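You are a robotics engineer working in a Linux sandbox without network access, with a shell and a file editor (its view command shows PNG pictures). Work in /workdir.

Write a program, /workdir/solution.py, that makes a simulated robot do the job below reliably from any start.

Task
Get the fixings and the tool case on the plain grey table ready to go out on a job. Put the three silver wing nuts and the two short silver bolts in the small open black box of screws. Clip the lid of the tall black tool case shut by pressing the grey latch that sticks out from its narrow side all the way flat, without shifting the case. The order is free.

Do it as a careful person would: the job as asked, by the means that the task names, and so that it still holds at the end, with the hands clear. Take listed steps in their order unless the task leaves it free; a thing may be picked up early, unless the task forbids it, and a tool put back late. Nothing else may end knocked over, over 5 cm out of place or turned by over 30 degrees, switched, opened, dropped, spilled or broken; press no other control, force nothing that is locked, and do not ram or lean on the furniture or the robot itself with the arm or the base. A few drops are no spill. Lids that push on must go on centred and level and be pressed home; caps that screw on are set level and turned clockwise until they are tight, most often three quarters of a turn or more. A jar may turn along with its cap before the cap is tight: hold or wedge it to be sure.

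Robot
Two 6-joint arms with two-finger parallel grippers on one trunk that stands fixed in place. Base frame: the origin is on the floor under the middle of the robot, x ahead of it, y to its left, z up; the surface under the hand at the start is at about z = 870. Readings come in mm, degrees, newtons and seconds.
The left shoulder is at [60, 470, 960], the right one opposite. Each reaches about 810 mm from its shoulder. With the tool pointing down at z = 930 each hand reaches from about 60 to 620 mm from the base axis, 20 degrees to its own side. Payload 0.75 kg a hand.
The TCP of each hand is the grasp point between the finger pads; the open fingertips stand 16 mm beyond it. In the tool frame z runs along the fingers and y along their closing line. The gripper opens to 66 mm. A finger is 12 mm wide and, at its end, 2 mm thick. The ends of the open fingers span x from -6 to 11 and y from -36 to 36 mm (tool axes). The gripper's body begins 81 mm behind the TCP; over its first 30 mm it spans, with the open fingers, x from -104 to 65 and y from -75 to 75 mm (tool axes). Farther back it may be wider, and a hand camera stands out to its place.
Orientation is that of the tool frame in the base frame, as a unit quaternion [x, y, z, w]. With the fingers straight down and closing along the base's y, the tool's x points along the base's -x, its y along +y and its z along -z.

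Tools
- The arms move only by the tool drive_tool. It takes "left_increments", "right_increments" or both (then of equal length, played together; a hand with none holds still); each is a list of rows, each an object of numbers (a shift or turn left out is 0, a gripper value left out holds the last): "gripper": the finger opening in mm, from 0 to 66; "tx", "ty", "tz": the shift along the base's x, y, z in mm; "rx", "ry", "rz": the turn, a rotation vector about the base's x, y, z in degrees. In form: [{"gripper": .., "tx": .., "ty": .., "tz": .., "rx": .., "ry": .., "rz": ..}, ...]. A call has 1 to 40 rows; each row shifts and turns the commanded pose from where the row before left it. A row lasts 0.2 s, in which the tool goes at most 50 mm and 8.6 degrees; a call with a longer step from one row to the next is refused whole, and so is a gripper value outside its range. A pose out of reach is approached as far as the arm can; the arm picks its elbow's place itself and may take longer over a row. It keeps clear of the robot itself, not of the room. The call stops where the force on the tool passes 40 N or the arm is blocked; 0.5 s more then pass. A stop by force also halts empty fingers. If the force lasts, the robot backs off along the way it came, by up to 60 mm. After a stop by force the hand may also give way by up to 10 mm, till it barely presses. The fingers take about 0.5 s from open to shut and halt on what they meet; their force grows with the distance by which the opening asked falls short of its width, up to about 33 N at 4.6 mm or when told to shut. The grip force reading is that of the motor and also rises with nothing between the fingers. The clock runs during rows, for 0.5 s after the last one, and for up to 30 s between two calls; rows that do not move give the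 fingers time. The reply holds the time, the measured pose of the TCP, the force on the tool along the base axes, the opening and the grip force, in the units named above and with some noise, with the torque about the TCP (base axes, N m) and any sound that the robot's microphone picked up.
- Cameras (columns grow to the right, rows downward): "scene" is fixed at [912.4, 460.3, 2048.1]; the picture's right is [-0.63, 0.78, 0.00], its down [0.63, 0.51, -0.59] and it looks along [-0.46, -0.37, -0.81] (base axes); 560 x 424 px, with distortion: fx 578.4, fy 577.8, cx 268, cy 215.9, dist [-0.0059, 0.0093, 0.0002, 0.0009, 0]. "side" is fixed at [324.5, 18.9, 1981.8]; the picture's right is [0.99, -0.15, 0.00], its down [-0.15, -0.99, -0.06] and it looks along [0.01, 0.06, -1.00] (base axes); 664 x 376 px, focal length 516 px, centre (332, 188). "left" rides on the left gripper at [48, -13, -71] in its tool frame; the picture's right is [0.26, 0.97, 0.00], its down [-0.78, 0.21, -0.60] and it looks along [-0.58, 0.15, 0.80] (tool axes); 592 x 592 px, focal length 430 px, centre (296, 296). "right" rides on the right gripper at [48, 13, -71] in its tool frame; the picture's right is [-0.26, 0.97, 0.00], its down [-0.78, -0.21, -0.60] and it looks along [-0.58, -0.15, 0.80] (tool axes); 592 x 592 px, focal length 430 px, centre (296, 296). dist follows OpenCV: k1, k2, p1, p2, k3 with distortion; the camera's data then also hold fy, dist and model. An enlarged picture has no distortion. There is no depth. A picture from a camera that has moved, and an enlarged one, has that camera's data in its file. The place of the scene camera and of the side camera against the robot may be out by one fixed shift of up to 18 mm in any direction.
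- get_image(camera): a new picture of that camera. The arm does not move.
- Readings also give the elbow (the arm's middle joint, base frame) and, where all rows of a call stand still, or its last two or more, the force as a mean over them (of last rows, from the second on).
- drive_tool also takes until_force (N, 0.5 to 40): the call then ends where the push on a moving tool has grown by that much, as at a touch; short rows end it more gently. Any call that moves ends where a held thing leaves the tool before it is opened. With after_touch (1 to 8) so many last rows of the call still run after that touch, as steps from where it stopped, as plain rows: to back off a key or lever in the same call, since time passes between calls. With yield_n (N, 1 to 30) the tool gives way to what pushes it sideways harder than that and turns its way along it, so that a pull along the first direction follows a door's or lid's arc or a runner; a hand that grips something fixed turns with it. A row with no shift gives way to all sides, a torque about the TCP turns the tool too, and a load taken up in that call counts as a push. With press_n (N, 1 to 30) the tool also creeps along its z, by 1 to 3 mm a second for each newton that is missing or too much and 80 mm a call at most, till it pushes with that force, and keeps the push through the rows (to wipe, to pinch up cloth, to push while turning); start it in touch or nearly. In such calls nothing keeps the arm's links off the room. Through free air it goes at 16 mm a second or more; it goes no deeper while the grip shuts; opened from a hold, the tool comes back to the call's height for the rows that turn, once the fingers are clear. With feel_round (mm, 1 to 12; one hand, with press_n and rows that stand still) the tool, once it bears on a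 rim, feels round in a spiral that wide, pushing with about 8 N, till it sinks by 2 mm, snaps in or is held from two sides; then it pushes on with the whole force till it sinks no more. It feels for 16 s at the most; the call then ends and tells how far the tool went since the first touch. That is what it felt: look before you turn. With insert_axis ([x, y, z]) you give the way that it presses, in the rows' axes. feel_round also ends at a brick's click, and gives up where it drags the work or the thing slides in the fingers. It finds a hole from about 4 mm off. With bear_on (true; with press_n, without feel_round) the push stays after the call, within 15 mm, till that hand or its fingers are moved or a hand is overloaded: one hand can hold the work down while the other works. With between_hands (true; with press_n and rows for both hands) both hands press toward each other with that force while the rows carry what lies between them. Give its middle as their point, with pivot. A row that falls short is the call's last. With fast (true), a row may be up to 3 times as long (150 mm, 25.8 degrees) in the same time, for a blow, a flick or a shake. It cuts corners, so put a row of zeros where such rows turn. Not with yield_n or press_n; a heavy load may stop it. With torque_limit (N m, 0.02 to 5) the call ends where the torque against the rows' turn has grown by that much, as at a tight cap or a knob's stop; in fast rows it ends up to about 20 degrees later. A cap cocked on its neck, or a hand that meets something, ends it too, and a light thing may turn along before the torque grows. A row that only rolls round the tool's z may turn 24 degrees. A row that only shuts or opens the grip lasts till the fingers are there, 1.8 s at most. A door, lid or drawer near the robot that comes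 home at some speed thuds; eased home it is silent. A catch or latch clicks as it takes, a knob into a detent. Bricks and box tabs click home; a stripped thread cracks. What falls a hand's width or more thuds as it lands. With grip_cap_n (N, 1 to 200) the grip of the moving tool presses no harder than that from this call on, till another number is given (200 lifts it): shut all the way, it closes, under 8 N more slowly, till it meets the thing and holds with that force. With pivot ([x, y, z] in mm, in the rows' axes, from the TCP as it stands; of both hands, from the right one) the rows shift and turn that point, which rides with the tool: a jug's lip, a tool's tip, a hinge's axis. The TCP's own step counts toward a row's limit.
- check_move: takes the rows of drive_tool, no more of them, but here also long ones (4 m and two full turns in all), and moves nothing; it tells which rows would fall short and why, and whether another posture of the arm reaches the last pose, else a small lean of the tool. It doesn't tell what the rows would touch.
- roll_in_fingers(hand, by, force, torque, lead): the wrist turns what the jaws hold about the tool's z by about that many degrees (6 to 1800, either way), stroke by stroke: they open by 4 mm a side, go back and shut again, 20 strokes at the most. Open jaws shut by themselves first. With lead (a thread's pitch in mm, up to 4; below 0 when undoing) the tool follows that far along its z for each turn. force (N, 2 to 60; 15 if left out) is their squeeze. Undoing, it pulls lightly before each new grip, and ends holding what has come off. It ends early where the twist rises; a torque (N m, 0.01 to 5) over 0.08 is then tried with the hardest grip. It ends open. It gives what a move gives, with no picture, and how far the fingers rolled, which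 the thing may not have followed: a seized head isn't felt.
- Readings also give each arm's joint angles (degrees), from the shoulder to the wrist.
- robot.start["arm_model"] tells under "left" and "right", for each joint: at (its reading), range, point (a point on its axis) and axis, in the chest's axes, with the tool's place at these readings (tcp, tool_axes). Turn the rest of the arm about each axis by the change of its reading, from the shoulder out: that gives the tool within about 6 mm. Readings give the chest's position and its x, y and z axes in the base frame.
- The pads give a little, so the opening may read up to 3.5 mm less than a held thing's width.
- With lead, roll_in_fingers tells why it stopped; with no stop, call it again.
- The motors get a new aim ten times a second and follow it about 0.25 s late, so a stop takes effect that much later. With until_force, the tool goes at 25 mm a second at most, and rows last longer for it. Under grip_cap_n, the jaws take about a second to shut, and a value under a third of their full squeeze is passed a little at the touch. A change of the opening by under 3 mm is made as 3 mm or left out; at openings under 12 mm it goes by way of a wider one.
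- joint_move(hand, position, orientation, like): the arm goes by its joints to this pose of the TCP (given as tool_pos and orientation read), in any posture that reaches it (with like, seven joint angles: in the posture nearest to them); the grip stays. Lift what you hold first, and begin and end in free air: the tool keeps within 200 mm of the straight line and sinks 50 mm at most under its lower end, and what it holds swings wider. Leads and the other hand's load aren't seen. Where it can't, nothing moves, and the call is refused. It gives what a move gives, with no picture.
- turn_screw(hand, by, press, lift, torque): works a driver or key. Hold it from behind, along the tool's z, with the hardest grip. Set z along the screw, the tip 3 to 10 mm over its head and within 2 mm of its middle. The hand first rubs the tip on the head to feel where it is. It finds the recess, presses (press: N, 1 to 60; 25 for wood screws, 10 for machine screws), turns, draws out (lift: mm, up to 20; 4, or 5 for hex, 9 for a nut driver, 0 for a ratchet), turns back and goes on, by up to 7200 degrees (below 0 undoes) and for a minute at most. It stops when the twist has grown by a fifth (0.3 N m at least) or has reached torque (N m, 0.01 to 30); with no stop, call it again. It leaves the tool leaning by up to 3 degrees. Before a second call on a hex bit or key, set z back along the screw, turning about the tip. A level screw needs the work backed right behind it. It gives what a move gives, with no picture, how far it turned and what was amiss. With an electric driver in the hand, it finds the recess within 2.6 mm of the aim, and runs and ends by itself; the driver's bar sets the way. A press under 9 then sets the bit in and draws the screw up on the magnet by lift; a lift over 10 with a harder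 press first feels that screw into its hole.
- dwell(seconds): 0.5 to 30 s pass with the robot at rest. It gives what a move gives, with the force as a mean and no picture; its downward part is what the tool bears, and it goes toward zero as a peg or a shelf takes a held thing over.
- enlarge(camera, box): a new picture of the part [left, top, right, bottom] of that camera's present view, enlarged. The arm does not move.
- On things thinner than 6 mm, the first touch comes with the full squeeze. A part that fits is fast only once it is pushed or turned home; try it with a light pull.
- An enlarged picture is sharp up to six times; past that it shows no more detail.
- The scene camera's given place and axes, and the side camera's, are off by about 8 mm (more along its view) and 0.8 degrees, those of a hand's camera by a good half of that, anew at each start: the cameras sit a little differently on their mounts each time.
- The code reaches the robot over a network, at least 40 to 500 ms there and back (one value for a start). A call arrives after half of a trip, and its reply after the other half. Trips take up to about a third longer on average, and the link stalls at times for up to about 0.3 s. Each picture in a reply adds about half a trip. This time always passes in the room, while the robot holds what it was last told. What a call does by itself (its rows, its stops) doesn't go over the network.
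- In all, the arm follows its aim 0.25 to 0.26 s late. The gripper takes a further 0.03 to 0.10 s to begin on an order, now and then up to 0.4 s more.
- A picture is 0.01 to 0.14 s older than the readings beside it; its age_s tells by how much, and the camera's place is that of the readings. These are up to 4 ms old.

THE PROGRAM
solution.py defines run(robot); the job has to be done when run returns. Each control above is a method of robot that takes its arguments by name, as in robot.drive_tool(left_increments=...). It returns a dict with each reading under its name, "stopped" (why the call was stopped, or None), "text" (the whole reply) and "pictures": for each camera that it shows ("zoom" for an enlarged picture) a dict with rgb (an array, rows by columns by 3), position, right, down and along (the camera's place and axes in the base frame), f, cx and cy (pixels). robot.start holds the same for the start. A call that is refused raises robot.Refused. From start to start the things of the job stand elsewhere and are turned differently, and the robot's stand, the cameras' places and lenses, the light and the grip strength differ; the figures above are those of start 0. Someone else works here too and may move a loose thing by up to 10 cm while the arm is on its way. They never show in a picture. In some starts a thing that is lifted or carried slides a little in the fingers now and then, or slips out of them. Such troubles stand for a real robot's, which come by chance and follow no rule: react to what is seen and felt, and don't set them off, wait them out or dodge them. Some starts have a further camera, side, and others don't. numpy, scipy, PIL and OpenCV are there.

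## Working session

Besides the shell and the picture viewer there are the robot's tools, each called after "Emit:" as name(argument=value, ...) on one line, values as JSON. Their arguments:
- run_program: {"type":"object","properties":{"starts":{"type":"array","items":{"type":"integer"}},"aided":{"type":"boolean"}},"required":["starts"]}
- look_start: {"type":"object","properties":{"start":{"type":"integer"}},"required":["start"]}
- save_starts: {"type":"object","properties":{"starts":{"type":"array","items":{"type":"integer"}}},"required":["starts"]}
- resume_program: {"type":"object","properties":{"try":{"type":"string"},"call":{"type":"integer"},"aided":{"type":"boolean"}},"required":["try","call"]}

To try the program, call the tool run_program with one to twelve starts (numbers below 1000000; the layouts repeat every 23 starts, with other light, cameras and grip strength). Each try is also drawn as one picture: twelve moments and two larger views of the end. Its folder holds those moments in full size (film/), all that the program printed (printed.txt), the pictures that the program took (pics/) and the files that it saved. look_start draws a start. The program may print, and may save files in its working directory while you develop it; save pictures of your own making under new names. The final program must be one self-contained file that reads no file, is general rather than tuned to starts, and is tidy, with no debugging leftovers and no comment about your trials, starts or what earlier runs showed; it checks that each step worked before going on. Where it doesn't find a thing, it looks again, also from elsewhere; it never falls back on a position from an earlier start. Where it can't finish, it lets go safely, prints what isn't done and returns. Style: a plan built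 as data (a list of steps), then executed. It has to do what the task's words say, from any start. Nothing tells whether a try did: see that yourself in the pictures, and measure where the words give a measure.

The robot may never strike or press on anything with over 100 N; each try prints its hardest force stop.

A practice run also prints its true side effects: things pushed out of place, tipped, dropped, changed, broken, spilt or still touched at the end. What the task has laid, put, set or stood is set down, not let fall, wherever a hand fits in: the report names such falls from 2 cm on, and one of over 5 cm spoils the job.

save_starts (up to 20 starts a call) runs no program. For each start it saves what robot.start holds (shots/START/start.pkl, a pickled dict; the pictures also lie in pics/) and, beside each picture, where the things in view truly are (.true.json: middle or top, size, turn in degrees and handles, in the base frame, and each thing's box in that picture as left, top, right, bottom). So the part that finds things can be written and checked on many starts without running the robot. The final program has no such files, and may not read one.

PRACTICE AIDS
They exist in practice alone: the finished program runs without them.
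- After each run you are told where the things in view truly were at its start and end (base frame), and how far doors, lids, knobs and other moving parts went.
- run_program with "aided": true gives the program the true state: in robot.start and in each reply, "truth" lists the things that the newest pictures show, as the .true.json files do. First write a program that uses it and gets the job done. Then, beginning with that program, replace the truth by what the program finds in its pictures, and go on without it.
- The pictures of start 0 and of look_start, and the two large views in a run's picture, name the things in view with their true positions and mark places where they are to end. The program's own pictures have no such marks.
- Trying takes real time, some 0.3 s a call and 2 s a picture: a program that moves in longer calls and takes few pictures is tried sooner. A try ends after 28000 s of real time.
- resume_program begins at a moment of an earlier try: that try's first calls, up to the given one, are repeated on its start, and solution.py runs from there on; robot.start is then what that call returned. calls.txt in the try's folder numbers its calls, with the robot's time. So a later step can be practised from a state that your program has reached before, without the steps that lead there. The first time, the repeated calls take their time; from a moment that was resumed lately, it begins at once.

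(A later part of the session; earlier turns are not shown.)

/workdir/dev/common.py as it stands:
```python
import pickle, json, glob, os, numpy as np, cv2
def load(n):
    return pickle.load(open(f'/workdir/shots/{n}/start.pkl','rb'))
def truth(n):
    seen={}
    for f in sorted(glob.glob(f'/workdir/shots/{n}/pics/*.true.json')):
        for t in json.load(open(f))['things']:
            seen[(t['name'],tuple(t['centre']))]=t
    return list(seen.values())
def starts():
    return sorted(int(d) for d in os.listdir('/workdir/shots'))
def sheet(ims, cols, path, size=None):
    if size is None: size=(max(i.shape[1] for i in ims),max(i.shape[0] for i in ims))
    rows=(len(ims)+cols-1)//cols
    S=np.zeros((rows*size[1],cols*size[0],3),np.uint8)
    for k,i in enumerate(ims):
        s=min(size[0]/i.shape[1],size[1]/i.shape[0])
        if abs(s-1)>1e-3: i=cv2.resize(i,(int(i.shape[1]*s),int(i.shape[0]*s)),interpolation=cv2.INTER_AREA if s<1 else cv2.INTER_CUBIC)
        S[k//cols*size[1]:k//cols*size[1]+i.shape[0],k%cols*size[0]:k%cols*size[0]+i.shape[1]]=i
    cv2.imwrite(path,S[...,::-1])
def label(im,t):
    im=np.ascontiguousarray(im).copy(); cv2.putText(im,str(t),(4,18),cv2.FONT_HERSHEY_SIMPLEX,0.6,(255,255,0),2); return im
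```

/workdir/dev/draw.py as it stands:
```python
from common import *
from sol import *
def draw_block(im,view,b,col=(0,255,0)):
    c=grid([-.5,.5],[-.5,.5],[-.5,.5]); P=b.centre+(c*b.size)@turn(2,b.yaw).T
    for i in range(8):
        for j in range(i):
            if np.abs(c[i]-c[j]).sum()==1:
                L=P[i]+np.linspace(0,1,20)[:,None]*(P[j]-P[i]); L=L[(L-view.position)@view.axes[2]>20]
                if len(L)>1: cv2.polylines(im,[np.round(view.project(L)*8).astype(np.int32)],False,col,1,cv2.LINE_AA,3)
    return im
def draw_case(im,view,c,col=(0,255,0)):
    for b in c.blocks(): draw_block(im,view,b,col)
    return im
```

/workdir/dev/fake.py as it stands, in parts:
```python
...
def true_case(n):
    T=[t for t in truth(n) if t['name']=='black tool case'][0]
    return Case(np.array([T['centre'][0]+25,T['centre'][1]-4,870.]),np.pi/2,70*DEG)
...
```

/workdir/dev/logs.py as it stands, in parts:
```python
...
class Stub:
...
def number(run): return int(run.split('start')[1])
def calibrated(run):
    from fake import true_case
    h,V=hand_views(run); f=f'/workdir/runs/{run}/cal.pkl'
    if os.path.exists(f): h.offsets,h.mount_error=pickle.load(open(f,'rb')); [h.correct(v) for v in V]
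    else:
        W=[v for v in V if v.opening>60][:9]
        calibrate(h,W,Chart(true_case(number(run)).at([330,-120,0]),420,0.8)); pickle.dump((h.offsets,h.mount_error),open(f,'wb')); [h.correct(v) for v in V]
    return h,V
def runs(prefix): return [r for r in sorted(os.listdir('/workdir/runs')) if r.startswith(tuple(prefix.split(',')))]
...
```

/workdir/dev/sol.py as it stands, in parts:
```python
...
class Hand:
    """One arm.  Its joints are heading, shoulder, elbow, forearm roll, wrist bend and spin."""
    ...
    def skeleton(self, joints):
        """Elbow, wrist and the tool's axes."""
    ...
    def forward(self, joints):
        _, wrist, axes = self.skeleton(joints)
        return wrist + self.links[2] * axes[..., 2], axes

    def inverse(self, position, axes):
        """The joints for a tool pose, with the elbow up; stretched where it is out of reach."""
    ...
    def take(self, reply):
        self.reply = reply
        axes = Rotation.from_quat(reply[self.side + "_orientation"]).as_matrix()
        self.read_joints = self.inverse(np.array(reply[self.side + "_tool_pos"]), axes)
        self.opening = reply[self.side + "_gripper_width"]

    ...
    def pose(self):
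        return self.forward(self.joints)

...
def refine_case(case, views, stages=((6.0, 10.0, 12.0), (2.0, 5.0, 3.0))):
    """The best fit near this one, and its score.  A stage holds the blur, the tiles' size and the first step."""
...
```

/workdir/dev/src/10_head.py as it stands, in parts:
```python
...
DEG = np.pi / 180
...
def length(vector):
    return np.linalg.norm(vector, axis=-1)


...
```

Emit:
run_program(starts=[0,4,12], aided=true)

```text
start 0: the program ran to its end; ended at 110 s after 70 calls; force stops 0; side effects: none; picture: runs/009_start0/film.png
truly, at the start (base frame, mm): wing nut middle [480.0, 241.0, 880.0], turned 153.0 degrees; box of wood screws middle [397.0, 180.0, 896.0], turned -94.0 degrees; wing nut middle [423.0, 327.0, 880.0], turned -45.0 degrees; wing nut middle [439.0, 40.0, 880.0], turned 153.0 degrees; short hex bolt middle [347.0, 262.0, 874.0], turned -90.0 degrees; short hex bolt middle [313.0, 142.0, 874.0], turned -90.0 degrees; tool case catch middle [525.0, 5.0, 1070.0], turned to 70.0 degrees (shut 0.0, open 80.0); black tool case middle [445.0, -186.0, 1090.0], turned 90.0 degrees; tool case lid middle [549.0, -191.0, 1072.0], turned to 0.0 degrees (shut 0.0, open 170.0); left magnet knob middle [623.0, -375.0, 921.0], turned to 0.0 degrees (shut 0.0, open 180.0); magnetic board comb middle [628.0, -457.0, 882.0], slid to 0.0 (shut 0.0, open 9.0)
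truly, at the end (base frame, mm): wing nut middle [480.0, 241.0, 880.0], turned 153.0 degrees; box of wood screws middle [397.0, 180.0, 896.0], turned -94.0 degrees; wing nut middle [423.0, 327.0, 880.0], turned -45.0 degrees; wing nut middle [439.0, 40.0, 880.0], turned 153.0 degrees; short hex bolt middle [347.0, 262.0, 874.0], turned -90.0 degrees; short hex bolt middle [313.0, 142.0, 874.0], turned -90.0 degrees; tool case catch middle [499.0, -27.0, 1070.0], turned to -0.0 degrees (shut 0.0, open 80.0); black tool case middle [444.0, -192.0, 1090.0], turned 90.0 degrees; middle outfeed drawer middle [364.0, 224.0, 726.0], slid to 0.0 (shut 0.0, open 220.0); tool case lid middle [548.0, -196.0, 1072.0], turned to 0.0 degrees (shut 0.0, open 170.0); right outfeed drawer middle [364.0, -287.0, 726.0], slid to 0.0 (shut 0.0, open 220.0)
truly, parts that move: tool case catch turns from 0 (shut) to 80 (open) degrees: 70 at the start, -0 to 70 on the way, -0 at the end; tool case lid turns from 0 (shut) to 170 (open) degrees: 0 at the start, 0 to 0 on the way, 0 at the end; left magnet knob turns from 0 (shut) to 180 (open) degrees: 0 at the start, 0 to 0 on the way, 0 at the end; magnetic board comb slides from 0 (shut) to 9 (open) mm: 0 at the start, 0 to 0 on the way, 0 at the end; middle outfeed drawer slides from 0 (shut) to 220 (open) mm: 0 at the start, 0 to 0 on the way, 0 at the end; right outfeed drawer slides from 0 (shut) to 220 (open) mm: 0 at the start, 0 to 0 on the way, 0 at the end

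start 4: the program ran to its end; ended at 111 s after 70 calls; force stops 0; side effects: none; picture: runs/009_start4/film.png
truly, at the start (base frame, mm): wing nut middle [366.0, 254.0, 880.0], turned 135.0 degrees; box of wood screws middle [482.0, 55.0, 896.0], turned 121.0 degrees; wing nut middle [571.0, 279.0, 880.0], turned 20.0 degrees; wing nut middle [426.0, -41.0, 880.0], turned -177.0 degrees; short hex bolt middle [397.0, 162.0, 874.0], turned -90.0 degrees; short hex bolt middle [363.0, 42.0, 874.0], turned -90.0 degrees; tool case catch middle [575.0, -95.0, 1070.0], turned to 70.0 degrees (shut 0.0, open 80.0); black tool case middle [495.0, -286.0, 1090.0], turned 90.0 degrees; tool case lid middle [599.0, -291.0, 1072.0], turned to 0.0 degrees (shut 0.0, open 170.0); left magnet knob middle [673.0, -475.0, 921.0], turned to 0.0 degrees (shut 0.0, open 180.0)
truly, at the end (base frame, mm): wing nut middle [365.0, 250.0, 880.0], turned 132.0 degrees; box of wood screws middle [482.0, 55.0, 896.0], turned 121.0 degrees; wing nut middle [571.0, 279.0, 880.0], turned 20.0 degrees; wing nut middle [426.0, -41.0, 880.0], turned -177.0 degrees; short hex bolt middle [397.0, 162.0, 874.0], turned -90.0 degrees; short hex bolt middle [363.0, 42.0, 874.0], turned -90.0 degrees; tool case catch middle [551.0, -129.0, 1070.0], turned to -0.0 degrees (shut 0.0, open 80.0); black tool case middle [494.0, -294.0, 1090.0], turned 90.0 degrees; middle outfeed drawer middle [414.0, 124.0, 726.0], slid to 0.0 (shut 0.0, open 220.0); tool case lid middle [599.0, -299.0, 1072.0], turned to 0.0 degrees (shut 0.0, open 170.0); right outfeed drawer middle [414.0, -387.0, 726.0], slid to 0.0 (shut 0.0, open 220.0)
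truly, parts that move: tool case catch turns from 0 (shut) to 80 (open) degrees: 70 at the start, -0 to 70 on the way, -0 at the end; tool case lid turns from 0 (shut) to 170 (open) degrees: 0 at the start, 0 to 0.1 on the way, 0 at the end; left magnet knob turns from 0 (shut) to 180 (open) degrees: 0 at the start, 0 to 0 on the way, 0 at the end; middle outfeed drawer slides from 0 (shut) to 220 (open) mm: 0 at the start, 0 to 0 on the way, 0 at the end; left outfeed drawer slides from 0 (shut) to 220 (open) mm: 0 at the start, 0 to 0 on the way, 0 at the end; right outfeed drawer slides from 0 (shut) to 220 (open) mm: 0 at the start, 0 to 0 on the way, 0 at the end

start 12: the program ran to its end; ended at 125 s after 68 calls; force stops 0; side effects: none; picture: runs/009_start12/film.png
truly, at the start (base frame, mm): wing nut middle [456.0, 239.0, 880.0], turned 12.0 degrees; box of wood screws middle [416.0, 27.0, 896.0], turned 154.0 degrees; wing nut middle [507.0, 172.0, 880.0], turned 33.0 degrees; wing nut middle [413.0, -67.0, 880.0], turned 49.0 degrees; short hex bolt middle [347.0, 162.0, 874.0], turned -90.0 degrees; short hex bolt middle [313.0, 42.0, 874.0], turned -90.0 degrees; tool case catch middle [525.0, -95.0, 1070.0], turned to 70.0 degrees (shut 0.0, open 80.0); black tool case middle [445.0, -286.0, 1090.0], turned 90.0 degrees; tool case lid middle [549.0, -291.0, 1072.0], turned to 0.0 degrees (shut 0.0, open 170.0); left magnet knob middle [623.0, -475.0, 921.0], turned to 0.0 degrees (shut 0.0, open 180.0); magnetic board comb middle [628.0, -557.0, 882.0], slid to 0.0 (shut 0.0, open 9.0)
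truly, at the end (base frame, mm): wing nut middle [456.0, 239.0, 880.0], turned 12.0 degrees; box of wood screws middle [416.0, 27.0, 896.0], turned 154.0 degrees; wing nut middle [507.0, 172.0, 880.0], turned 33.0 degrees; wing nut middle [413.0, -67.0, 880.0], turned 49.0 degrees; short hex bolt middle [347.0, 162.0, 874.0], turned -90.0 degrees; short hex bolt middle [313.0, 42.0, 874.0], turned -90.0 degrees; tool case catch middle [499.0, -124.0, 1070.0], turned to -0.0 degrees (shut 0.0, open 80.0); black tool case middle [443.0, -290.0, 1090.0], turned 91.0 degrees; tool case lid middle [548.0, -294.0, 1072.0], turned to 0.1 degrees (shut 0.0, open 170.0); right outfeed drawer middle [364.0, -387.0, 726.0], slid to 0.0 (shut 0.0, open 220.0)
truly, parts that move: tool case catch turns from 0 (shut) to 80 (open) degrees: 70 at the start, -0 to 70 on the way, -0 at the end; tool case lid turns from 0 (shut) to 170 (open) degrees: 0 at the start, 0 to 0.1 on the way, 0.1 at the end; left magnet knob turns from 0 (shut) to 180 (open) degrees: 0 at the start, 0 to 0 on the way, 0 at the end; magnetic board comb slides from 0 (shut) to 9 (open) mm: 0 at the start, 0 to 0 on the way, 0 at the end; middle outfeed drawer slides from 0 (shut) to 220 (open) mm: 0 at the start, 0 to 0 on the way, 0 at the end; right outfeed drawer slides from 0 (shut) to 220 (open) mm: 0 at the start, 0 to 0 on the way, 0 at the end
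```

```bash
cd /workdir/runs; grep -v get_image 009_start0/dbg.txt | tail -n +13 | cut -c1-150 | head -64; for s in 4 12; do grep -E "^(TR|TOUCH|Case|hd|off)" 009_start$s/dbg.txt | sed 's/np.float64//g; s/(.e lid.[^)]*)//' | cut -c1-150; done
```

```text
off [-0.   0.1  0.2 -0.2  2.5  3.1] [ 0.   0.  -0.  -5.   2.   9.3] table 870.3755630241141
Case(foot=array([ 461.6, -193.2,  870.4]), yaw=np.float64(1.57451610824273), opening=np.float64(1.1707248180116765)) [ 523.   -27.  1070.4]
hd -84.78687222232811 tilt 75.0 reach 535.4870393304772
  23 l t49 5  [539.3, 94.8, 1078.6] F [2.7, 0.2, 5.2] w 0.0 23.8  
  24 l t51 4  [539.0, 48.4, 1076.4] F [-18.1, 11.0, -2.5] w 0.0 24.1  
err [-0.1 -0.5 -1.7]
  25 l t52 1  [541.0, 47.3, 1078.9] F [-20.0, 9.2, -3.0] w 0.0 23.9  
  26 l t53 2  [541.3, 47.8, 1078.8] F [14.3, -9.1, 0.2] w 0.0 24.2  
  27 l t54 1  [539.8, 48.5, 1072.3] F [11.2, -6.4, -3.7] w 0.0 24.3  
  28 l t55 1  [539.7, 48.8, 1075.4] F [1.3, -1.3, -8.3] w 0.0 24.7  
TR start [('catch', [532.0, -24.0], 70.0), ('e lid', [511.0, -353.0], 0.0), (' case', [445.0, -186.0], 90.0)] tip [ 532.1   33.1 1067.4]
  30 l t57 5  [519.2, 49.0, 1077.7] F [23.7, -11.1, 0.1] w 0.0 24.6  
err [ 1.1  0.7 -0.1]
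TR 70 [('catch', [532.0, -24.0], 69.9), ('e lid', [511.0, -353.0], -0.0), (' case', [445.0, -186.0], 90.0)] tip [ 511.8   33.1 1070.2]
  32 l t59 5  [503.0, 45.0, 1077.3] F [23.1, -8.0, -0.5] w 0.0 24.2  
err [ 4.6  4.4 -0.4]
TR 50 [('catch', [530.0, -24.0], 56.3), ('e lid', [511.0, -353.0], -0.0), (' case', [444.0, -186.0], 90.0)] tip [ 495.7   29.1 1070. ]
  34 l t61 5  [483.6, 26.2, 1077.7] F [23.4, -9.3, -1.7] w 0.0 24.0  
err [ 0.9 -0.4  0.1]
TR 30 [('catch', [530.0, -24.0], 29.0), (' case', [444.0, -186.0], 90.0), ('e lid', [511.0, -353.0], -0.0)] tip [ 476.2   10.3 1070.5]
  36 l t64 7  [474.0, 12.0, 1080.7] F [-11.7, 14.3, -3.5] w 0.0 24.4  
err [-0.7 -0.9  3.1]
TR 15 [('catch', [529.0, -24.0], 12.2), (' case', [444.0, -186.0], 91.0), ('e lid', [511.0, -353.0], -0.0)] tip [ 466.6   -3.9 1073.4]
  38 l t66 4  [470.6, -0.9, 1081.0] F [-14.0, 16.8, -3.0] w 0.0 24.5  
err [0.2 1.5 3.1]
TR 0 [('catch', [529.0, -25.0], -0.0), (' case', [444.0, -187.0], 91.0), ('e lid', [511.0, -354.0], -0.0)] tip [ 463.1  -16.7 1073.4]
  40 l t67 2  [470.7, -3.8, 1081.2] F [-12.2, 15.0, -0.4] w 0.0 24.9  
err [ 0.3 -1.4  3.3]
TR push1.5 [('catch', [529.0, -28.0], -0.0), (' case', [444.0, -190.0], 90.0), ('e lid', [511.0, -356.0], -0.0)] tip [ 463.2  -19.6 1073.7]
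  42 l t68 1  [470.5, -6.0, 1080.8] F [-13.5, 16.4, -0.3] w 0.0 24.3  
err [ 0.1 -3.7  3. ]
TR push3 [('catch', [530.0, -30.0], -0.0), (' case', [444.0, -192.0], 90.0), ('e lid', [511.0, -359.0], -0.0)] tip [ 463.1  -21.9 1073.3]
  44 l t70 5  [464.8, 38.6, 1070.8] F [17.0, -12.2, -0.7] w 0.0 24.4  
TR off [('catch', [530.0, -30.0], -0.0), (' case', [444.0, -192.0], 90.0), ('e lid', [511.0, -359.0], 0.0)] tip [ 457.2   22.7 1064.2]
  46 l t74 9  [380.5, 132.4, 1137.3] F [0.9, -0.3, -8.9] w 65.7 0.1  
  48 l t76 5  [423.7, 145.5, 1096.3] F [1.0, -1.1, 6.9] w 65.7 0.0  
Case(foot=array([ 475. , -204.1,  870.4]), yaw=np.float64(1.6760928245601756), opening=np.float64(0.2461591148210416)) [ 519.2  -32.5 1070.4]
  50 l t82 10  [340.2, 363.9, 964.6] F [12.9, -6.2, -0.9] w 29.7 0.1  
err [0.2 0.9 0.9]
  51 l t84 4  [338.8, 364.9, 927.6] F [-1.1, 1.0, 5.1] w 29.7 0.0  
  52 l t85 1  [338.6, 363.0, 926.9] F [-10.0, 4.3, -1.2] w 29.7 0.3  
  53 l t86 1  [340.5, 363.8, 928.7] F [1.4, -0.6, -8.0] w 29.7 0.0  
  54 l t88 5  [340.4, 362.8, 902.4] F [0.6, 1.8, 8.1] w 29.7 0.1  
err [0.2 0.1 1.3]
  55 l t89 3  [340.7, 362.1, 892.9] F [0.4, -2.7, 8.2] w 29.7 0.1  
TOUCH 4 lowest 3.8 [ 0.3 -0.7]
  56 l t90 1  [340.4, 363.0, 889.3] F [-0.1, -1.7, 7.9] w 29.7 0.1  
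TOUCH 1 lowest 0.3 [-0.   0.2]
  57 l t91 1  [340.2, 363.0, 888.0] F [2.3, 0.7, 19.7] w 29.7 0.0  
TOUCH -2 lowest -1.0 [-0.2  0.2]
  58 l t92 1  [340.4, 363.0, 887.8] F [-1.7, 1.6, 32.4] w 29.7 0.0  
TOUCH -5 lowest -1.3 [0.1 0.3]
  59 l t94 7  [338.2, 362.9, 963.3] F [3.0, 0.8, -10.0] w 29.7 0.1  
err [-1.9 -0.  -5.3]
  60 l t97 11  [309.4, 17.1, 965.0] F [-6.0, 13.7, 0.4] w 29.7 0.0  
err [ 0.8  1.  -1. ]
  61 l t98 4  [306.3, 14.2, 931.2] F [-0.1, -2.4, 6.5] w 29.7 0.0  
  62 l t99 1  [310.4, 16.7, 929.1] F [-2.7, 4.3, 3.2] w 29.7 0.1  
  63 l t100 2  [310.1, 17.3, 928.6] F [5.4, -9.8, -4.6] w 29.7 0.1  
  64 l t102 1  [307.6, 16.1, 928.5] F [5.3, -13.0, -3.8] w 29.7 0.0  
  65 l t103 5  [307.1, 15.4, 909.8] F [1.0, -2.5, 6.9] w 29.7 0.1  
err [-0.7 -0.6  4.1]
  66 l t105 4  [308.1, 16.0, 897.4] F [-0.3, -2.6, 6.0] w 29.7 0.2  
TOUCH 4 lowest 3.7 [0.4 0.1]
off [-0.  -0.2 -0.1 -0.2  0.6  1. ] [-0.  -0.  -0.   2.3  2.2 -3.3] table 872.4678586844689
Case(foot=array([ 521.1, -295.4,  872.5]), yaw=(1.5830686304811712), opening=(1.133296981912145)) [ 581.1 -128.6 1072.5]
hd -69.29684879387364 tilt 90.00000000000001 reach 576.0435028783583
TR start [('catch', [582.0, -124.0], 70.0), , (' case', [495.0, -286.0], 90.0)] tip [ 590.3  -68.4 1071.7]
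TR 70 [('catch', [582.0, -124.0], 68.7), , (' case', [495.0, -286.0], 90.0)] tip [ 570.7  -67.2 1065.9]
TR 50 [('catch', [579.0, -124.0], 56.7), , (' case', [494.0, -286.0], 91.0)] tip [ 555.   -71.4 1066.4]
TR 30 [('catch', [579.0, -125.0], 28.2), (' case', [493.0, -288.0], 91.0), ] tip [ 531.9  -91.6 1079.3]
TR 15 [('catch', [578.0, -125.0], 12.5), (' case', [493.0, -288.0], 91.0), ] tip [ 523.9 -105.2 1083.5]
TR 0 [('catch', [580.0, -129.0], -0.0), (' case', [494.0, -291.0], 90.0), ] tip [ 519.9 -121.1 1078.6]
TR push1.5 [('catch', [580.0, -131.0], -0.0), (' case', [494.0, -293.0], 90.0), ] tip [ 520.1 -122.5 1078.1]
TR push3 [('catch', [581.0, -133.0], -0.0), (' case', [494.0, -294.0], 90.0), ] tip [ 521.5 -124.5 1075.9]
TR off [('catch', [581.0, -133.0], -0.0), (' case', [494.0, -294.0], 90.0), ] tip [ 513.5  -80.  1061.5]
Case(foot=array([ 520.4, -302.1,  872.5]), yaw=(1.5830943635042976), opening=(0.09374571956304265)) [ 580.3 -135.4 1072.5]
TOUCH 4 lowest 1.1 [-0.8  0.1]
TOUCH 1 lowest -0.1 [-0.7 -0.1]
TOUCH -2 lowest -0.3 [-0.4 -0.2]
TOUCH -5 lowest -0.5 [-0.2 -0.4]
TOUCH 4 lowest 5.3 [-0.3 -0.2]
TOUCH 1 lowest 2.6 [ 0.  -0.5]
TOUCH -2 lowest 2.6 [ 0.2 -0.9]
TOUCH -5 lowest 2.2 [ 0.3 -1.5]
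off [ 0.  -0.   0.3 -3.1 -0.5  0.8] [-0.  -0.  -0.   7.2 -3.  -7.8] table 868.2323747597402
Case(foot=array([ 455.8, -301.4,  868.2]), yaw=(1.5575446294375856), opening=(1.1727367248235914)) [ 520.  -136.2 1068.2]
hd -70.75926632995862 tilt 85.0 reach 542.2546868262456
TR start [('catch', [532.0, -124.0], 70.0), , (' case', [445.0, -286.0], 90.0)] tip [ 530.5  -76.5 1068.1]
TR 70 [('catch', [532.0, -124.0], 69.6), , (' case', [445.0, -286.0], 90.0)] tip [ 512.3  -75.6 1062.1]
TR 50 [('catch', [529.0, -125.0], 57.8), , (' case', [444.0, -287.0], 91.0)] tip [ 496.2  -79.4 1063. ]
TR 30 [('catch', [528.0, -125.0], 29.9), (' case', [443.0, -287.0], 91.0), ] tip [ 471.2  -98.4 1071.5]
TR 15 [('catch', [528.0, -125.0], 15.1), (' case', [443.0, -287.0], 91.0), ] tip [ 463.6 -111.9 1074.4]
TR 0 [('catch', [528.0, -125.0], -0.0), (' case', [443.0, -288.0], 91.0), ] tip [ 458.  -127.6 1073.3]
TR push1.5 [('catch', [528.0, -127.0], -0.0), (' case', [443.0, -290.0], 91.0), ] tip [ 458.6 -129.7 1073. ]
TR push3 [('catch', [529.0, -128.0], -0.0), (' case', [443.0, -290.0], 91.0), ] tip [ 459.2 -130.1 1072.9]
TR off [('catch', [529.0, -128.0], -0.0), (' case', [443.0, -290.0], 91.0), ] tip [ 455.7  -80.9 1055.3]
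Case(foot=array([ 453. , -305.3,  868.2]), yaw=(1.5531171323235888), opening=(0.09690128385292726)) [ 517.9 -140.4 1068.2]
TOUCH 4 lowest 2.2 [-0.8  0.7]
TOUCH 1 lowest 0.3 [-0.5  0.5]
TOUCH -2 lowest 0.2 [-0.4  0.5]
TOUCH -5 lowest 0.1 [-0.1  0.4]
TOUCH 4 lowest 3.6 [ 0.2 -1. ]
TOUCH 1 lowest -0.6 [-0.1 -0.9]
TOUCH -2 lowest -0.6 [-0.  -0.8]
TOUCH -5 lowest -0.7 [ 0. -1.]
```

```bash
cd /workdir/dev
cat > fric.py <<'E'
from logs import *
import sys
def jac(h,q):
    p,a=h.forward(q); P,A=h.forward(q+1e-5*np.eye(6))
    return np.hstack([(P-p)/1e-5/1e3,Rotation.from_matrix(A@a.T).as_rotvec()/1e-5])
def samples(run):
    L=pickle.load(open(f'/workdir/runs/{run}/log.pkl','rb')); h=Hand(Stub(L[0][2]),'left'); cp,ca=h.pose; out=[]; q0=h.read_joints
    for name,k,r in L[1:]:
        if name!='drive_tool' or 'left_increments' not in k: continue
        if r['stopped']: break
        cmds=[h.inverse(cp,ca)]
        for row in k['left_increments']:
            cp=cp+[row.get(a,0) for a in('tx','ty','tz')]; ca=Rotation.from_rotvec([row.get(a,0) for a in('rx','ry','rz')],degrees=True).as_matrix()@ca; cmds.append(h.inverse(cp,ca))
        h.take(r); q=h.read_joints; tau=jac(h,q)@np.r_[r['left_wrist_force'],r['left_torque']]
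        el,wr,ax=h.skeleton(q); g=[length((wr-h.shoulder)[:2]),length((h.pose[0]-h.shoulder)[:2]),h.pose[0][2]]
        out.append(np.r_[(cmds[-1]-q)/DEG,(q-q0)/DEG,tau,g,(cmds[-1]-cmds[-2])/DEG,q/DEG]); q0=q
    return np.array(out)
if __name__=='__main__':
  np.set_printoptions(precision=2)
  for run in runs(sys.argv[1]):
    D=samples(run); print(run,len(D))
    for j in range(6):
        A=np.c_[D[:,12+j],D[:,18]/500,np.ones(len(D))]; w=np.linalg.lstsq(A,D[:,j],rcond=None)[0]
        m=(np.abs(D[:,6+j])>1.0)&(D[:,20]>897)&(np.sign(D[:,21+j])==np.sign(D[:,6+j])); s=np.sign(D[m,6+j]); B=np.c_[s,s*(D[m,18]-450)/100,D[m,18]/500]; v=np.linalg.lstsq(B,D[m,j],rcond=None)[0]
        print('  j',j,'lag~tau',w,'res %.3f'%(D[:,j]-A@w).std(),' band',v,'res %.3f'%(D[m,j]-B@v).std(),m.sum())
E
python3 fric.py 009
```

```text
009_start0 47
  j 0 lag~tau [-0.07 -0.29  0.02] res 0.392  band [ 0.27  0.07 -0.31] res 0.355 20
  j 1 lag~tau [-0.31 -1.79  1.14] res 0.777  band [ 1.27  0.26 -0.76] res 0.468 26
  j 2 lag~tau [-0.1  -0.63 -0.19] res 0.576  band [ 0.48 -0.11 -0.78] res 0.584 29
  j 3 lag~tau [ 0.11 -0.57  0.62] res 0.535  band [ 0.07 -0.28  0.11] res 0.512 23
  j 4 lag~tau [-0.03 -0.26 -0.05] res 0.601  band [ 0.22 -0.02 -0.28] res 0.606 28
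  j 5 lag~tau [-0.29  0.12 -0.29] res 0.573  band [ 0.17 -0.2  -0.15] res 0.488 25
009_start12 45
  j 0 lag~tau [-0.15  0.05 -0.36] res 0.313  band [ 0.25  0.21 -0.38] res 0.328 22
  j 1 lag~tau [-0.29 -2.2   1.74] res 1.019  band [ 1.22 -0.08 -0.67] res 0.779 25
  j 2 lag~tau [-0.04 -1.28  0.57] res 1.016  band [ 0.3  -0.09 -0.38] res 1.122 27
  j 3 lag~tau [ 0.19 -2.26  2.15] res 0.935  band [ 0.69  0.11 -0.07] res 0.907 25
  j 4 lag~tau [-0.04  0.67 -1.07] res 1.021  band [ 0.26 -0.29 -0.61] res 1.014 25
  j 5 lag~tau [ 3.96  2.89 -2.64] res 0.749  band [0.45 0.04 0.19] res 0.823 28
009_start4 47
  j 0 lag~tau [-0.19  0.07 -0.36] res 0.264  band [ 0.17  0.15 -0.37] res 0.336 22
  j 1 lag~tau [-0.28 -1.73  1.5 ] res 0.859  band [ 0.97  0.4  -0.69] res 0.756 25
  j 2 lag~tau [ 0.02 -3.11  2.14] res 1.011  band [ 0.27  0.16 -0.71] res 1.322 25
  j 3 lag~tau [-0.13 -1.13  1.42] res 0.657  band [ 0.55 -0.1   0.25] res 0.690 24
  j 4 lag~tau [-0.08  0.56 -0.88] res 0.930  band [ 0.2  -0.08 -0.47] res 1.009 27
  j 5 lag~tau [-1.51  1.49 -1.75] res 0.539  band [ 0.49 -0.37 -0.21] res 0.554 24
```

```bash
cd /workdir/dev; python3 - <<'E'
from fric import *
np.set_printoptions(precision=2)
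D=samples('009_start12')
for d in D[:34]: print(' '.join('%5.2f'%x for x in d[:6]),'|',' '.join('%5.1f'%x for x in d[12:18]),'|',' '.join('%5.1f'%x for x in d[6:12]))
E
```

```text
-0.14 -2.58  2.28  0.32 -2.96 -0.23 |  -0.9  -0.4  -4.3  -0.2  -2.4   0.0 |  39.8 -19.2  32.1   9.2 -17.4 176.7
-0.69 -0.31  0.98  1.15 -1.71 -1.07 |   1.6   1.0   4.4  -0.7   2.9   0.1 | -38.4  17.2 -17.4  21.6   8.8 -30.7
-0.34 -1.03  2.01  0.23 -2.68 -0.66 |   0.2   2.8   5.7   0.1   4.3  -0.0 |  28.7  16.0 -20.5 -29.8  -0.5 -10.8
-0.80 -1.79  1.13  1.33 -1.13 -0.87 |  -0.6  -0.3  -4.6   0.2  -4.1   0.1 |  -9.3  -9.4  14.7  13.6   9.1 -29.1
 0.39  0.78 -0.92 -1.39 -0.15  0.34 |  -2.4   1.1   4.5   0.4   4.7   0.0 |   7.5   9.9  -9.0 -49.2 -20.5 -150.0
 0.13 -1.95  0.93 -1.44 -0.77  1.06 |   3.2  -1.4  -5.5  -0.2  -5.3   0.0 |  -8.0  -3.5  -0.3  -1.4  -9.3 -17.0
-0.33  1.04 -0.94  1.10  0.67  0.26 |   0.0  -1.6  -0.0  -0.0   0.6   0.0 | -19.5   2.1   5.1  37.2   7.8  96.7
-0.51 -1.38  0.28  0.80 -0.28  0.18 |   0.1  -0.5  -4.8   0.2  -3.8  -0.1 |  -2.5 -12.5  16.8  -0.6   0.2  27.4
-0.24  0.19 -0.27  1.21 -1.02 -0.93 |  -0.4   2.3   5.7  -0.3   4.4  -0.0 |   3.2   5.1 -12.4   1.3 -22.5  -6.4
 0.03 -0.38  0.64 -0.08 -1.33  0.81 |  -3.2   2.0   5.5   0.7   5.1   0.0 |  25.8  14.2  -9.9 -41.7   3.4  66.3
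-0.43 -2.58  0.78 -2.14 -1.45  2.08 |   2.9   3.8  -1.3  -0.4  -2.2   0.1 |  -4.3  -0.3  27.0 -63.3 -41.0  48.8
-0.50 -0.00 -0.89  0.35 -1.69 -0.47 |  -1.3  -2.2   1.7   0.3   2.0  -0.1 |  -4.0   4.3  -9.1   1.9  -5.3  -3.8
-0.51 -0.11 -0.61 -0.14 -1.55  0.01 |  -1.1  -2.3   1.6   0.3   2.0  -0.1 |  -0.1   0.7  -1.2   2.7  -0.3  -3.0
-0.75 -2.52  0.33 -1.77 -1.38  1.62 |   3.0   4.5  -1.0  -0.3  -2.1   0.1 |  -1.3  -3.0   6.0  -4.9  -0.9   5.3
-1.41 -2.83  0.20 -1.98 -1.48  1.69 |   4.2   5.6  -0.2  -0.2  -2.3   0.0 |  -1.7  -2.1   3.8  -5.6  -1.3   5.6
-1.16 -0.38 -0.91 -1.45 -1.39  1.45 |   1.3  -1.1   1.6   0.3   0.4   0.1 |  -3.3  -1.0   0.6  -3.5  -2.1   2.8
-1.18  0.09 -0.79 -1.98 -1.19  1.88 |   1.4  -2.4   1.5   0.3   0.6   0.1 |  -1.7   0.8  -2.0   0.1  -2.0  -0.8
-1.03  0.56 -1.03 -1.68 -1.03  1.84 |   1.3  -3.0   1.7   0.1   0.9  -0.1 |  -1.6   1.8  -3.0   1.2  -2.1  -1.5
-0.78  0.67 -0.76 -1.59 -0.83  1.69 |   1.9  -5.0  -0.1  -0.0   0.3   0.0 |  -0.0   0.6  -0.7  -0.0   0.2   0.2
-0.66  0.84 -0.74  0.26 -1.03 -0.08 |   0.9  -5.7  -1.7  -0.2   0.7   0.0 |   0.0   0.2  -0.0  -1.3   0.2   1.1
-0.18 -2.10 -0.48 -0.14 -1.03  0.29 |   1.3   4.2  -1.0  -0.2  -1.8   0.1 |   3.7  -6.7  14.0  -5.0   6.2   7.0
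-0.56 -1.88 -0.64  1.74 -0.38 -0.69 |   0.0   3.8   2.4   0.1   0.3   0.0 |  -4.7  -6.2 -30.2 110.2  47.8 -106.5
 0.00 -2.18  0.76  0.02 -1.56  0.54 |   1.4   0.2  -4.8  -0.2  -3.8   0.1 |   8.9  -2.7  16.9 -20.6 -20.3  27.8
-0.33 -0.30 -0.06  0.93  0.24 -1.29 |  -0.5  -0.2  -4.1  -0.1  -3.0   0.0 |   3.6 -23.6  43.0  34.0   9.2 -76.5
-0.33  1.86 -0.69  0.50 -0.15 -0.79 |   0.1  -2.0  -1.8   0.2   0.2   0.0 |   0.1   2.5   4.7   0.2  -6.8  -1.6
-0.37  1.83 -1.43  0.38  0.04 -0.27 |   0.6   0.8   4.3   0.2   2.4   0.0 |   0.0   1.3  -0.1  -0.3  -0.2   0.1
-0.35  1.53 -1.33  0.55  0.13 -0.27 |   0.2   0.6   4.0  -0.1   1.9  -0.0 |  -0.0   0.3  -0.6  -0.3   0.4   0.5
-0.35 -0.25 -0.55  0.99 -0.31 -0.62 |   0.1   0.5  -3.1   0.0  -2.3  -0.1 |  -0.0  -0.2   0.1   0.0  -0.1   0.3
-0.33  1.60 -0.60  0.77 -0.27 -0.64 |   0.2  -1.8  -1.7   0.1   0.1  -0.0 |  -0.0   2.8   2.6   0.6  -5.4  -0.7
-0.34  1.62 -0.77  0.55 -0.21 -0.70 |   0.1  -2.0  -2.0   0.3   0.0   0.1 |   0.0   0.9   0.9  -0.1  -1.7  -0.1
-0.29  1.74 -0.70  0.44 -0.32 -0.67 |   0.2  -3.3  -2.5   0.2   0.3   0.1 |  -0.1   0.2   0.2   0.1  -0.5  -0.0
-0.27  2.14 -0.58  0.37 -0.75 -0.71 |  -0.2  -6.8  -5.6   0.3   0.1  -0.0 |   0.0  -0.1   0.1  -0.0  -0.2   0.0
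-0.33  2.96 -0.51  0.42 -1.36 -0.80 |   0.0  -9.7  -5.3   0.3   2.0  -0.1 |   0.1  -0.1   0.2  -0.1  -0.4  -0.0
-0.45 -0.54 -1.12  0.76  0.61 -0.83 |  -0.3   2.8   1.6  -0.1  -0.8  -0.0 |   0.1  -5.8  -8.1  -1.0  14.0   1.4
```

```bash
cd /workdir/dev; cat > fric2.py <<'E'
from logs import *
np.set_printoptions(precision=2)
def track(run):
    L=pickle.load(open(f'/workdir/runs/{run}/log.pkl','rb')); h=Hand(Stub(L[0][2]),'left'); cp,ca=h.pose; out=[]; q0=h.read_joints
    for name,k,r in L[1:]:
        if name!='drive_tool' or 'left_increments' not in k: continue
        if r['stopped']: break
        for row in k['left_increments']:
            c0=h.inverse(cp,ca); cp=cp+[row.get(a,0) for a in('tx','ty','tz')]; ca=Rotation.from_rotvec([row.get(a,0) for a in('rx','ry','rz')],degrees=True).as_matrix()@ca
        h.take(r); out.append((cp,ca,h.read_joints,h.read_joints-q0,h.inverse(cp,ca)-c0,len(k['left_increments']),r['text'])); q0=h.read_joints
    return h,out
if __name__=='__main__':
  for run in ['009_start12','009_start0']:
    h,O=track(run); print(run,h.robot.start['left_tool_pos'],h.robot.start['left_orientation'],h.robot.start['left_joint angles'])
    for cp,ca,q,dq,last,n,t in O[:12]:
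        p,a=h.forward(q); print(n,cp-p,Rotation.from_matrix(ca@a.T).as_rotvec(degrees=True),np.sign(last).astype(int),(h.inverse(cp,ca)-q)/DEG,np.round(q/DEG))
E
python3 fric2.py; cat dead4.py | head -30
```

```text
009_start12 [259.6, 129.4, 1177.1] [0.001, 1.0, 0.004, -0.003] [59.6, 14.4, 0.0, 47.6, 0.1, 118.6, 59.5]
23 [-2.45  1.49  3.96] [-0.72 -3.19 -0.28] [ 1 -1  1  1 -1  1] [-0.14 -2.58  2.28  0.32 -2.96 -0.23] [-20.   6.  69.   9. 101. 117.]
7 [ 1.67 -3.56 -0.7 ] [-0.37 -1.93 -0.33] [-1  1 -1  1  1 -1] [-0.69 -0.31  0.98  1.15 -1.71 -1.07] [-58.  24.  51.  31. 110.  86.]
6 [ 1.88 -3.45 -1.2 ] [-0.67 -1.6   0.35] [ 1  1 -1 -1 -1 -1] [-0.34 -1.03  2.01  0.23 -2.68 -0.66] [-30.  40.  31.   1. 109.  76.]
4 [-2.85  1.03  7.67] [-0.03 -2.51  0.08] [-1 -1  1  1  1 -1] [-0.8  -1.79  1.13  1.33 -1.13 -0.87] [-39.  30.  46.  14. 119.  47.]
20 [ 3.17 -2.58  0.78] [-1.39  0.31 -0.13] [ 1  1 -1 -1 -1 -1] [ 0.39  0.78 -0.92 -1.39 -0.15  0.34] [ -31.   40.   37.  -35.   98. -103.]
4 [-6.07  1.33 15.84] [-2.39 -0.98 -0.67] [-1 -1  1 -1 -1 -1] [ 0.13 -1.95  0.93 -1.44 -0.77  1.06] [ -39.   36.   36.  -36.   89. -120.]
15 [ 1.7  -1.01 -4.08] [ 1.23 -0.54 -0.37] [-1  1  1  1  1  1] [-0.33  1.04 -0.94  1.1   0.67  0.26] [-59.  39.  41.   1.  97. -24.]
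4 [-2.09  1.67  8.89] [-0.83 -1.35 -0.6 ] [-1 -1  1 -1 -1  1] [-0.51 -1.38  0.28  0.8  -0.28  0.18] [-61.  26.  58.   1.  97.   4.]
5 [ 3.59 -2.6   1.91] [-0.58 -1.21  0.81] [ 1  1 -1  1 -1 -1] [-0.24  0.19 -0.27  1.21 -1.02 -0.93] [-58.  31.  46.   2.  74.  -3.]
9 [ 2.54 -0.69  1.37] [-0.62 -1.1   0.29] [ 1  1 -1 -1  1  1] [ 0.03 -0.38  0.64 -0.08 -1.33  0.81] [-32.  45.  36. -40.  78.  64.]
8 [-2.87  2.28 25.86] [-1.53 -2.13  1.34] [-1 -1  1 -1 -1  1] [-0.43 -2.58  0.78 -2.14 -1.45  2.08] [ -37.   45.   63. -103.   37.  112.]
4 [ 1.44 -2.9   5.01] [ 0.   -0.44  1.08] [-1  1 -1  1 -1 -1] [-0.5  -0.   -0.89  0.35 -1.69 -0.47] [ -41.   49.   54. -101.   31.  109.]
009_start0 [297.3, 295.2, 1178.4] [0.0, 1.0, 0.002, -0.002] [36.4, -7.9, 0.0, 75.8, 0.0, 112.5, 36.3]
22 [ 2.83  0.53 -3.57] [ 0.27 -0.96 -0.11] [ 1  1  1  1 -1  1] [-0.07 -0.3   1.13  0.26 -1.79 -0.12] [ -1.   4.  71.   7.  98. 136.]
7 [-0.07 -2.31 -3.58] [ 0.78 -1.15 -0.27] [-1  1  1  1  1 -1] [-1.   -0.08  1.25  1.29 -0.92 -1.12] [-48.   7.  73.  30. 101.  94.]
5 [ 4.33 -1.4   1.58] [ 0.01 -1.16  0.65] [ 1  1 -1 -1  1 -1] [-0.13  0.53 -1.11  0.53 -0.32 -0.68] [-28.  32.  39.  11. 111.  83.]
6 [-5.29  1.42  8.72] [ 0.2  -1.93  0.32] [-1 -1  1  1  1 -1] [-0.64 -1.84  0.67  0.84 -0.25 -0.93] [-28.  21.  59.  14. 115.  42.]
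16 [ 1.38 -5.45  1.59] [-0.95  0.17 -0.01] [-1  1 -1 -1 -1 -1] [-0.15  0.73 -1.19 -0.95 -0.01 -0.34] [-30.  31.  49. -25. 104. -85.]
4 [-1.58 -3.52  0.89] [-0.92  0.19 -0.34] [-1  1 -1 -1 -1 -1] [-0.14  0.01  0.14 -0.8  -0.55  0.2 ] [ -39.   35.   34.  -31.  104. -108.]
12 [-0.8   1.92 14.49] [-1.36 -1.26 -0.53] [-1 -1  1  1 -1  1] [-0.06 -1.65 -0.31  0.26  0.1   0.48] [-56.  26.  62.   3.  89. -36.]
6 [-0.26  3.55 13.94] [-1.47 -1.47 -0.28] [ 1 -1 -1 -1  1  1] [ 0.07 -1.59 -0.71  0.43  0.24  0.44] [-55.  23.  58.   2. 109.  12.]
6 [-1.52  1.9  13.31] [-1.6  -1.69  0.53] [ 1 -1  1 -1 -1 -1] [-0.24 -1.63  0.19  0.6  -0.93 -0.73] [-49.  13.  70.  -4.  68.   8.]
9 [ 2.64 -1.84  4.36] [-0.38 -1.01 -0.05] [ 1  1 -1 -1  1  1] [-0.09  0.18 -0.98 -0.02 -0.22  0.17] [-21.  34.  54. -44.  80.  77.]
5 [ 1.52 -3.8   0.32] [-0.14 -0.07  0.95] [-1  1  1 -1 -1  1] [-0.52  0.01  0.02 -0.35 -1.42 -0.12] [-22.  40.  62. -80.  59.  94.]
4 [ 3.3  -3.93  6.4 ] [-0.   -0.84  0.39] [-1  1 -1  1 -1 -1] [-0.35  0.45 -1.93  0.91 -0.63 -1.09] [-27.  44.  57. -79.  53.  90.]
from dead3 import *
for run in ['007_start11','007_start4']:
    d,e,tau=series3(run); L=pickle.load(open(f'/workdir/runs/{run}/log.pkl','rb')); m=L[0][2]['arm_model']['left']
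    A=[];b=[];jj=[]
    for i in range(len(d)):
        if i%10==0: continue
        r=L[i+1][2]; t,R,ax,pt=fk(m,r['left_joint angles']); Jm=np.vstack([np.cross(ax,t-pt).T,ax.T])[:,J]; Ji=np.linalg.inv(Jm)
        C=np.c_[np.degrees(Ji[:,:3]),Ji[:,3:],Ji[:,3:]@R]
        for j in range(6):
            o=np.eye(6)[j]; A.append(np.r_[C[j],o*np.sign(d[i,j]),o*tau[i,j],o]); b.append(e[i,j]); jj.append(j)
    A=np.array(A);b=np.array(b);jj=np.array(jj)
    for nm,cols in [('cart',np.r_[0:6,9:21]),('cart+tool',np.r_[0:21]),('joint',np.r_[9:27]),('all',np.r_[0:27])]:
        x=np.zeros(27); B=A[:,cols]; x[cols]=np.linalg.solve(B.T@B+0.02*np.eye(len(cols)),B.T@b); r=A@x-b
        print(run,nm,'res',np.array([r[jj==j].std() for j in range(6)]),'\n    cart',x[:9],'dead',x[9:15],'sag',x[15:21],'off',x[21:])
```

```bash
cd /workdir/dev
python3 - <<'E'
from logs import *
from fake import true_case
ims=[]
for run,z in (('009_start0',870.4),('009_start12',868.2)):
    h,V=calibrated(run); c=true_case(number(run)); c.foot[2]=z; c,_=refine_case(c,V[:10]); c2,_=refine_case(c,V[10:12])
    for v,k in zip(V[8:12],(c,c,c2,c2)):
        im=np.clip((v.rgb/255.)**0.6*300,0,255).astype(np.uint8); ims.append(draw_case(im,v,k))
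sheet(ims,4,'/workdir/view/a.png',(480,480))
E
```

```text
(no output)
```

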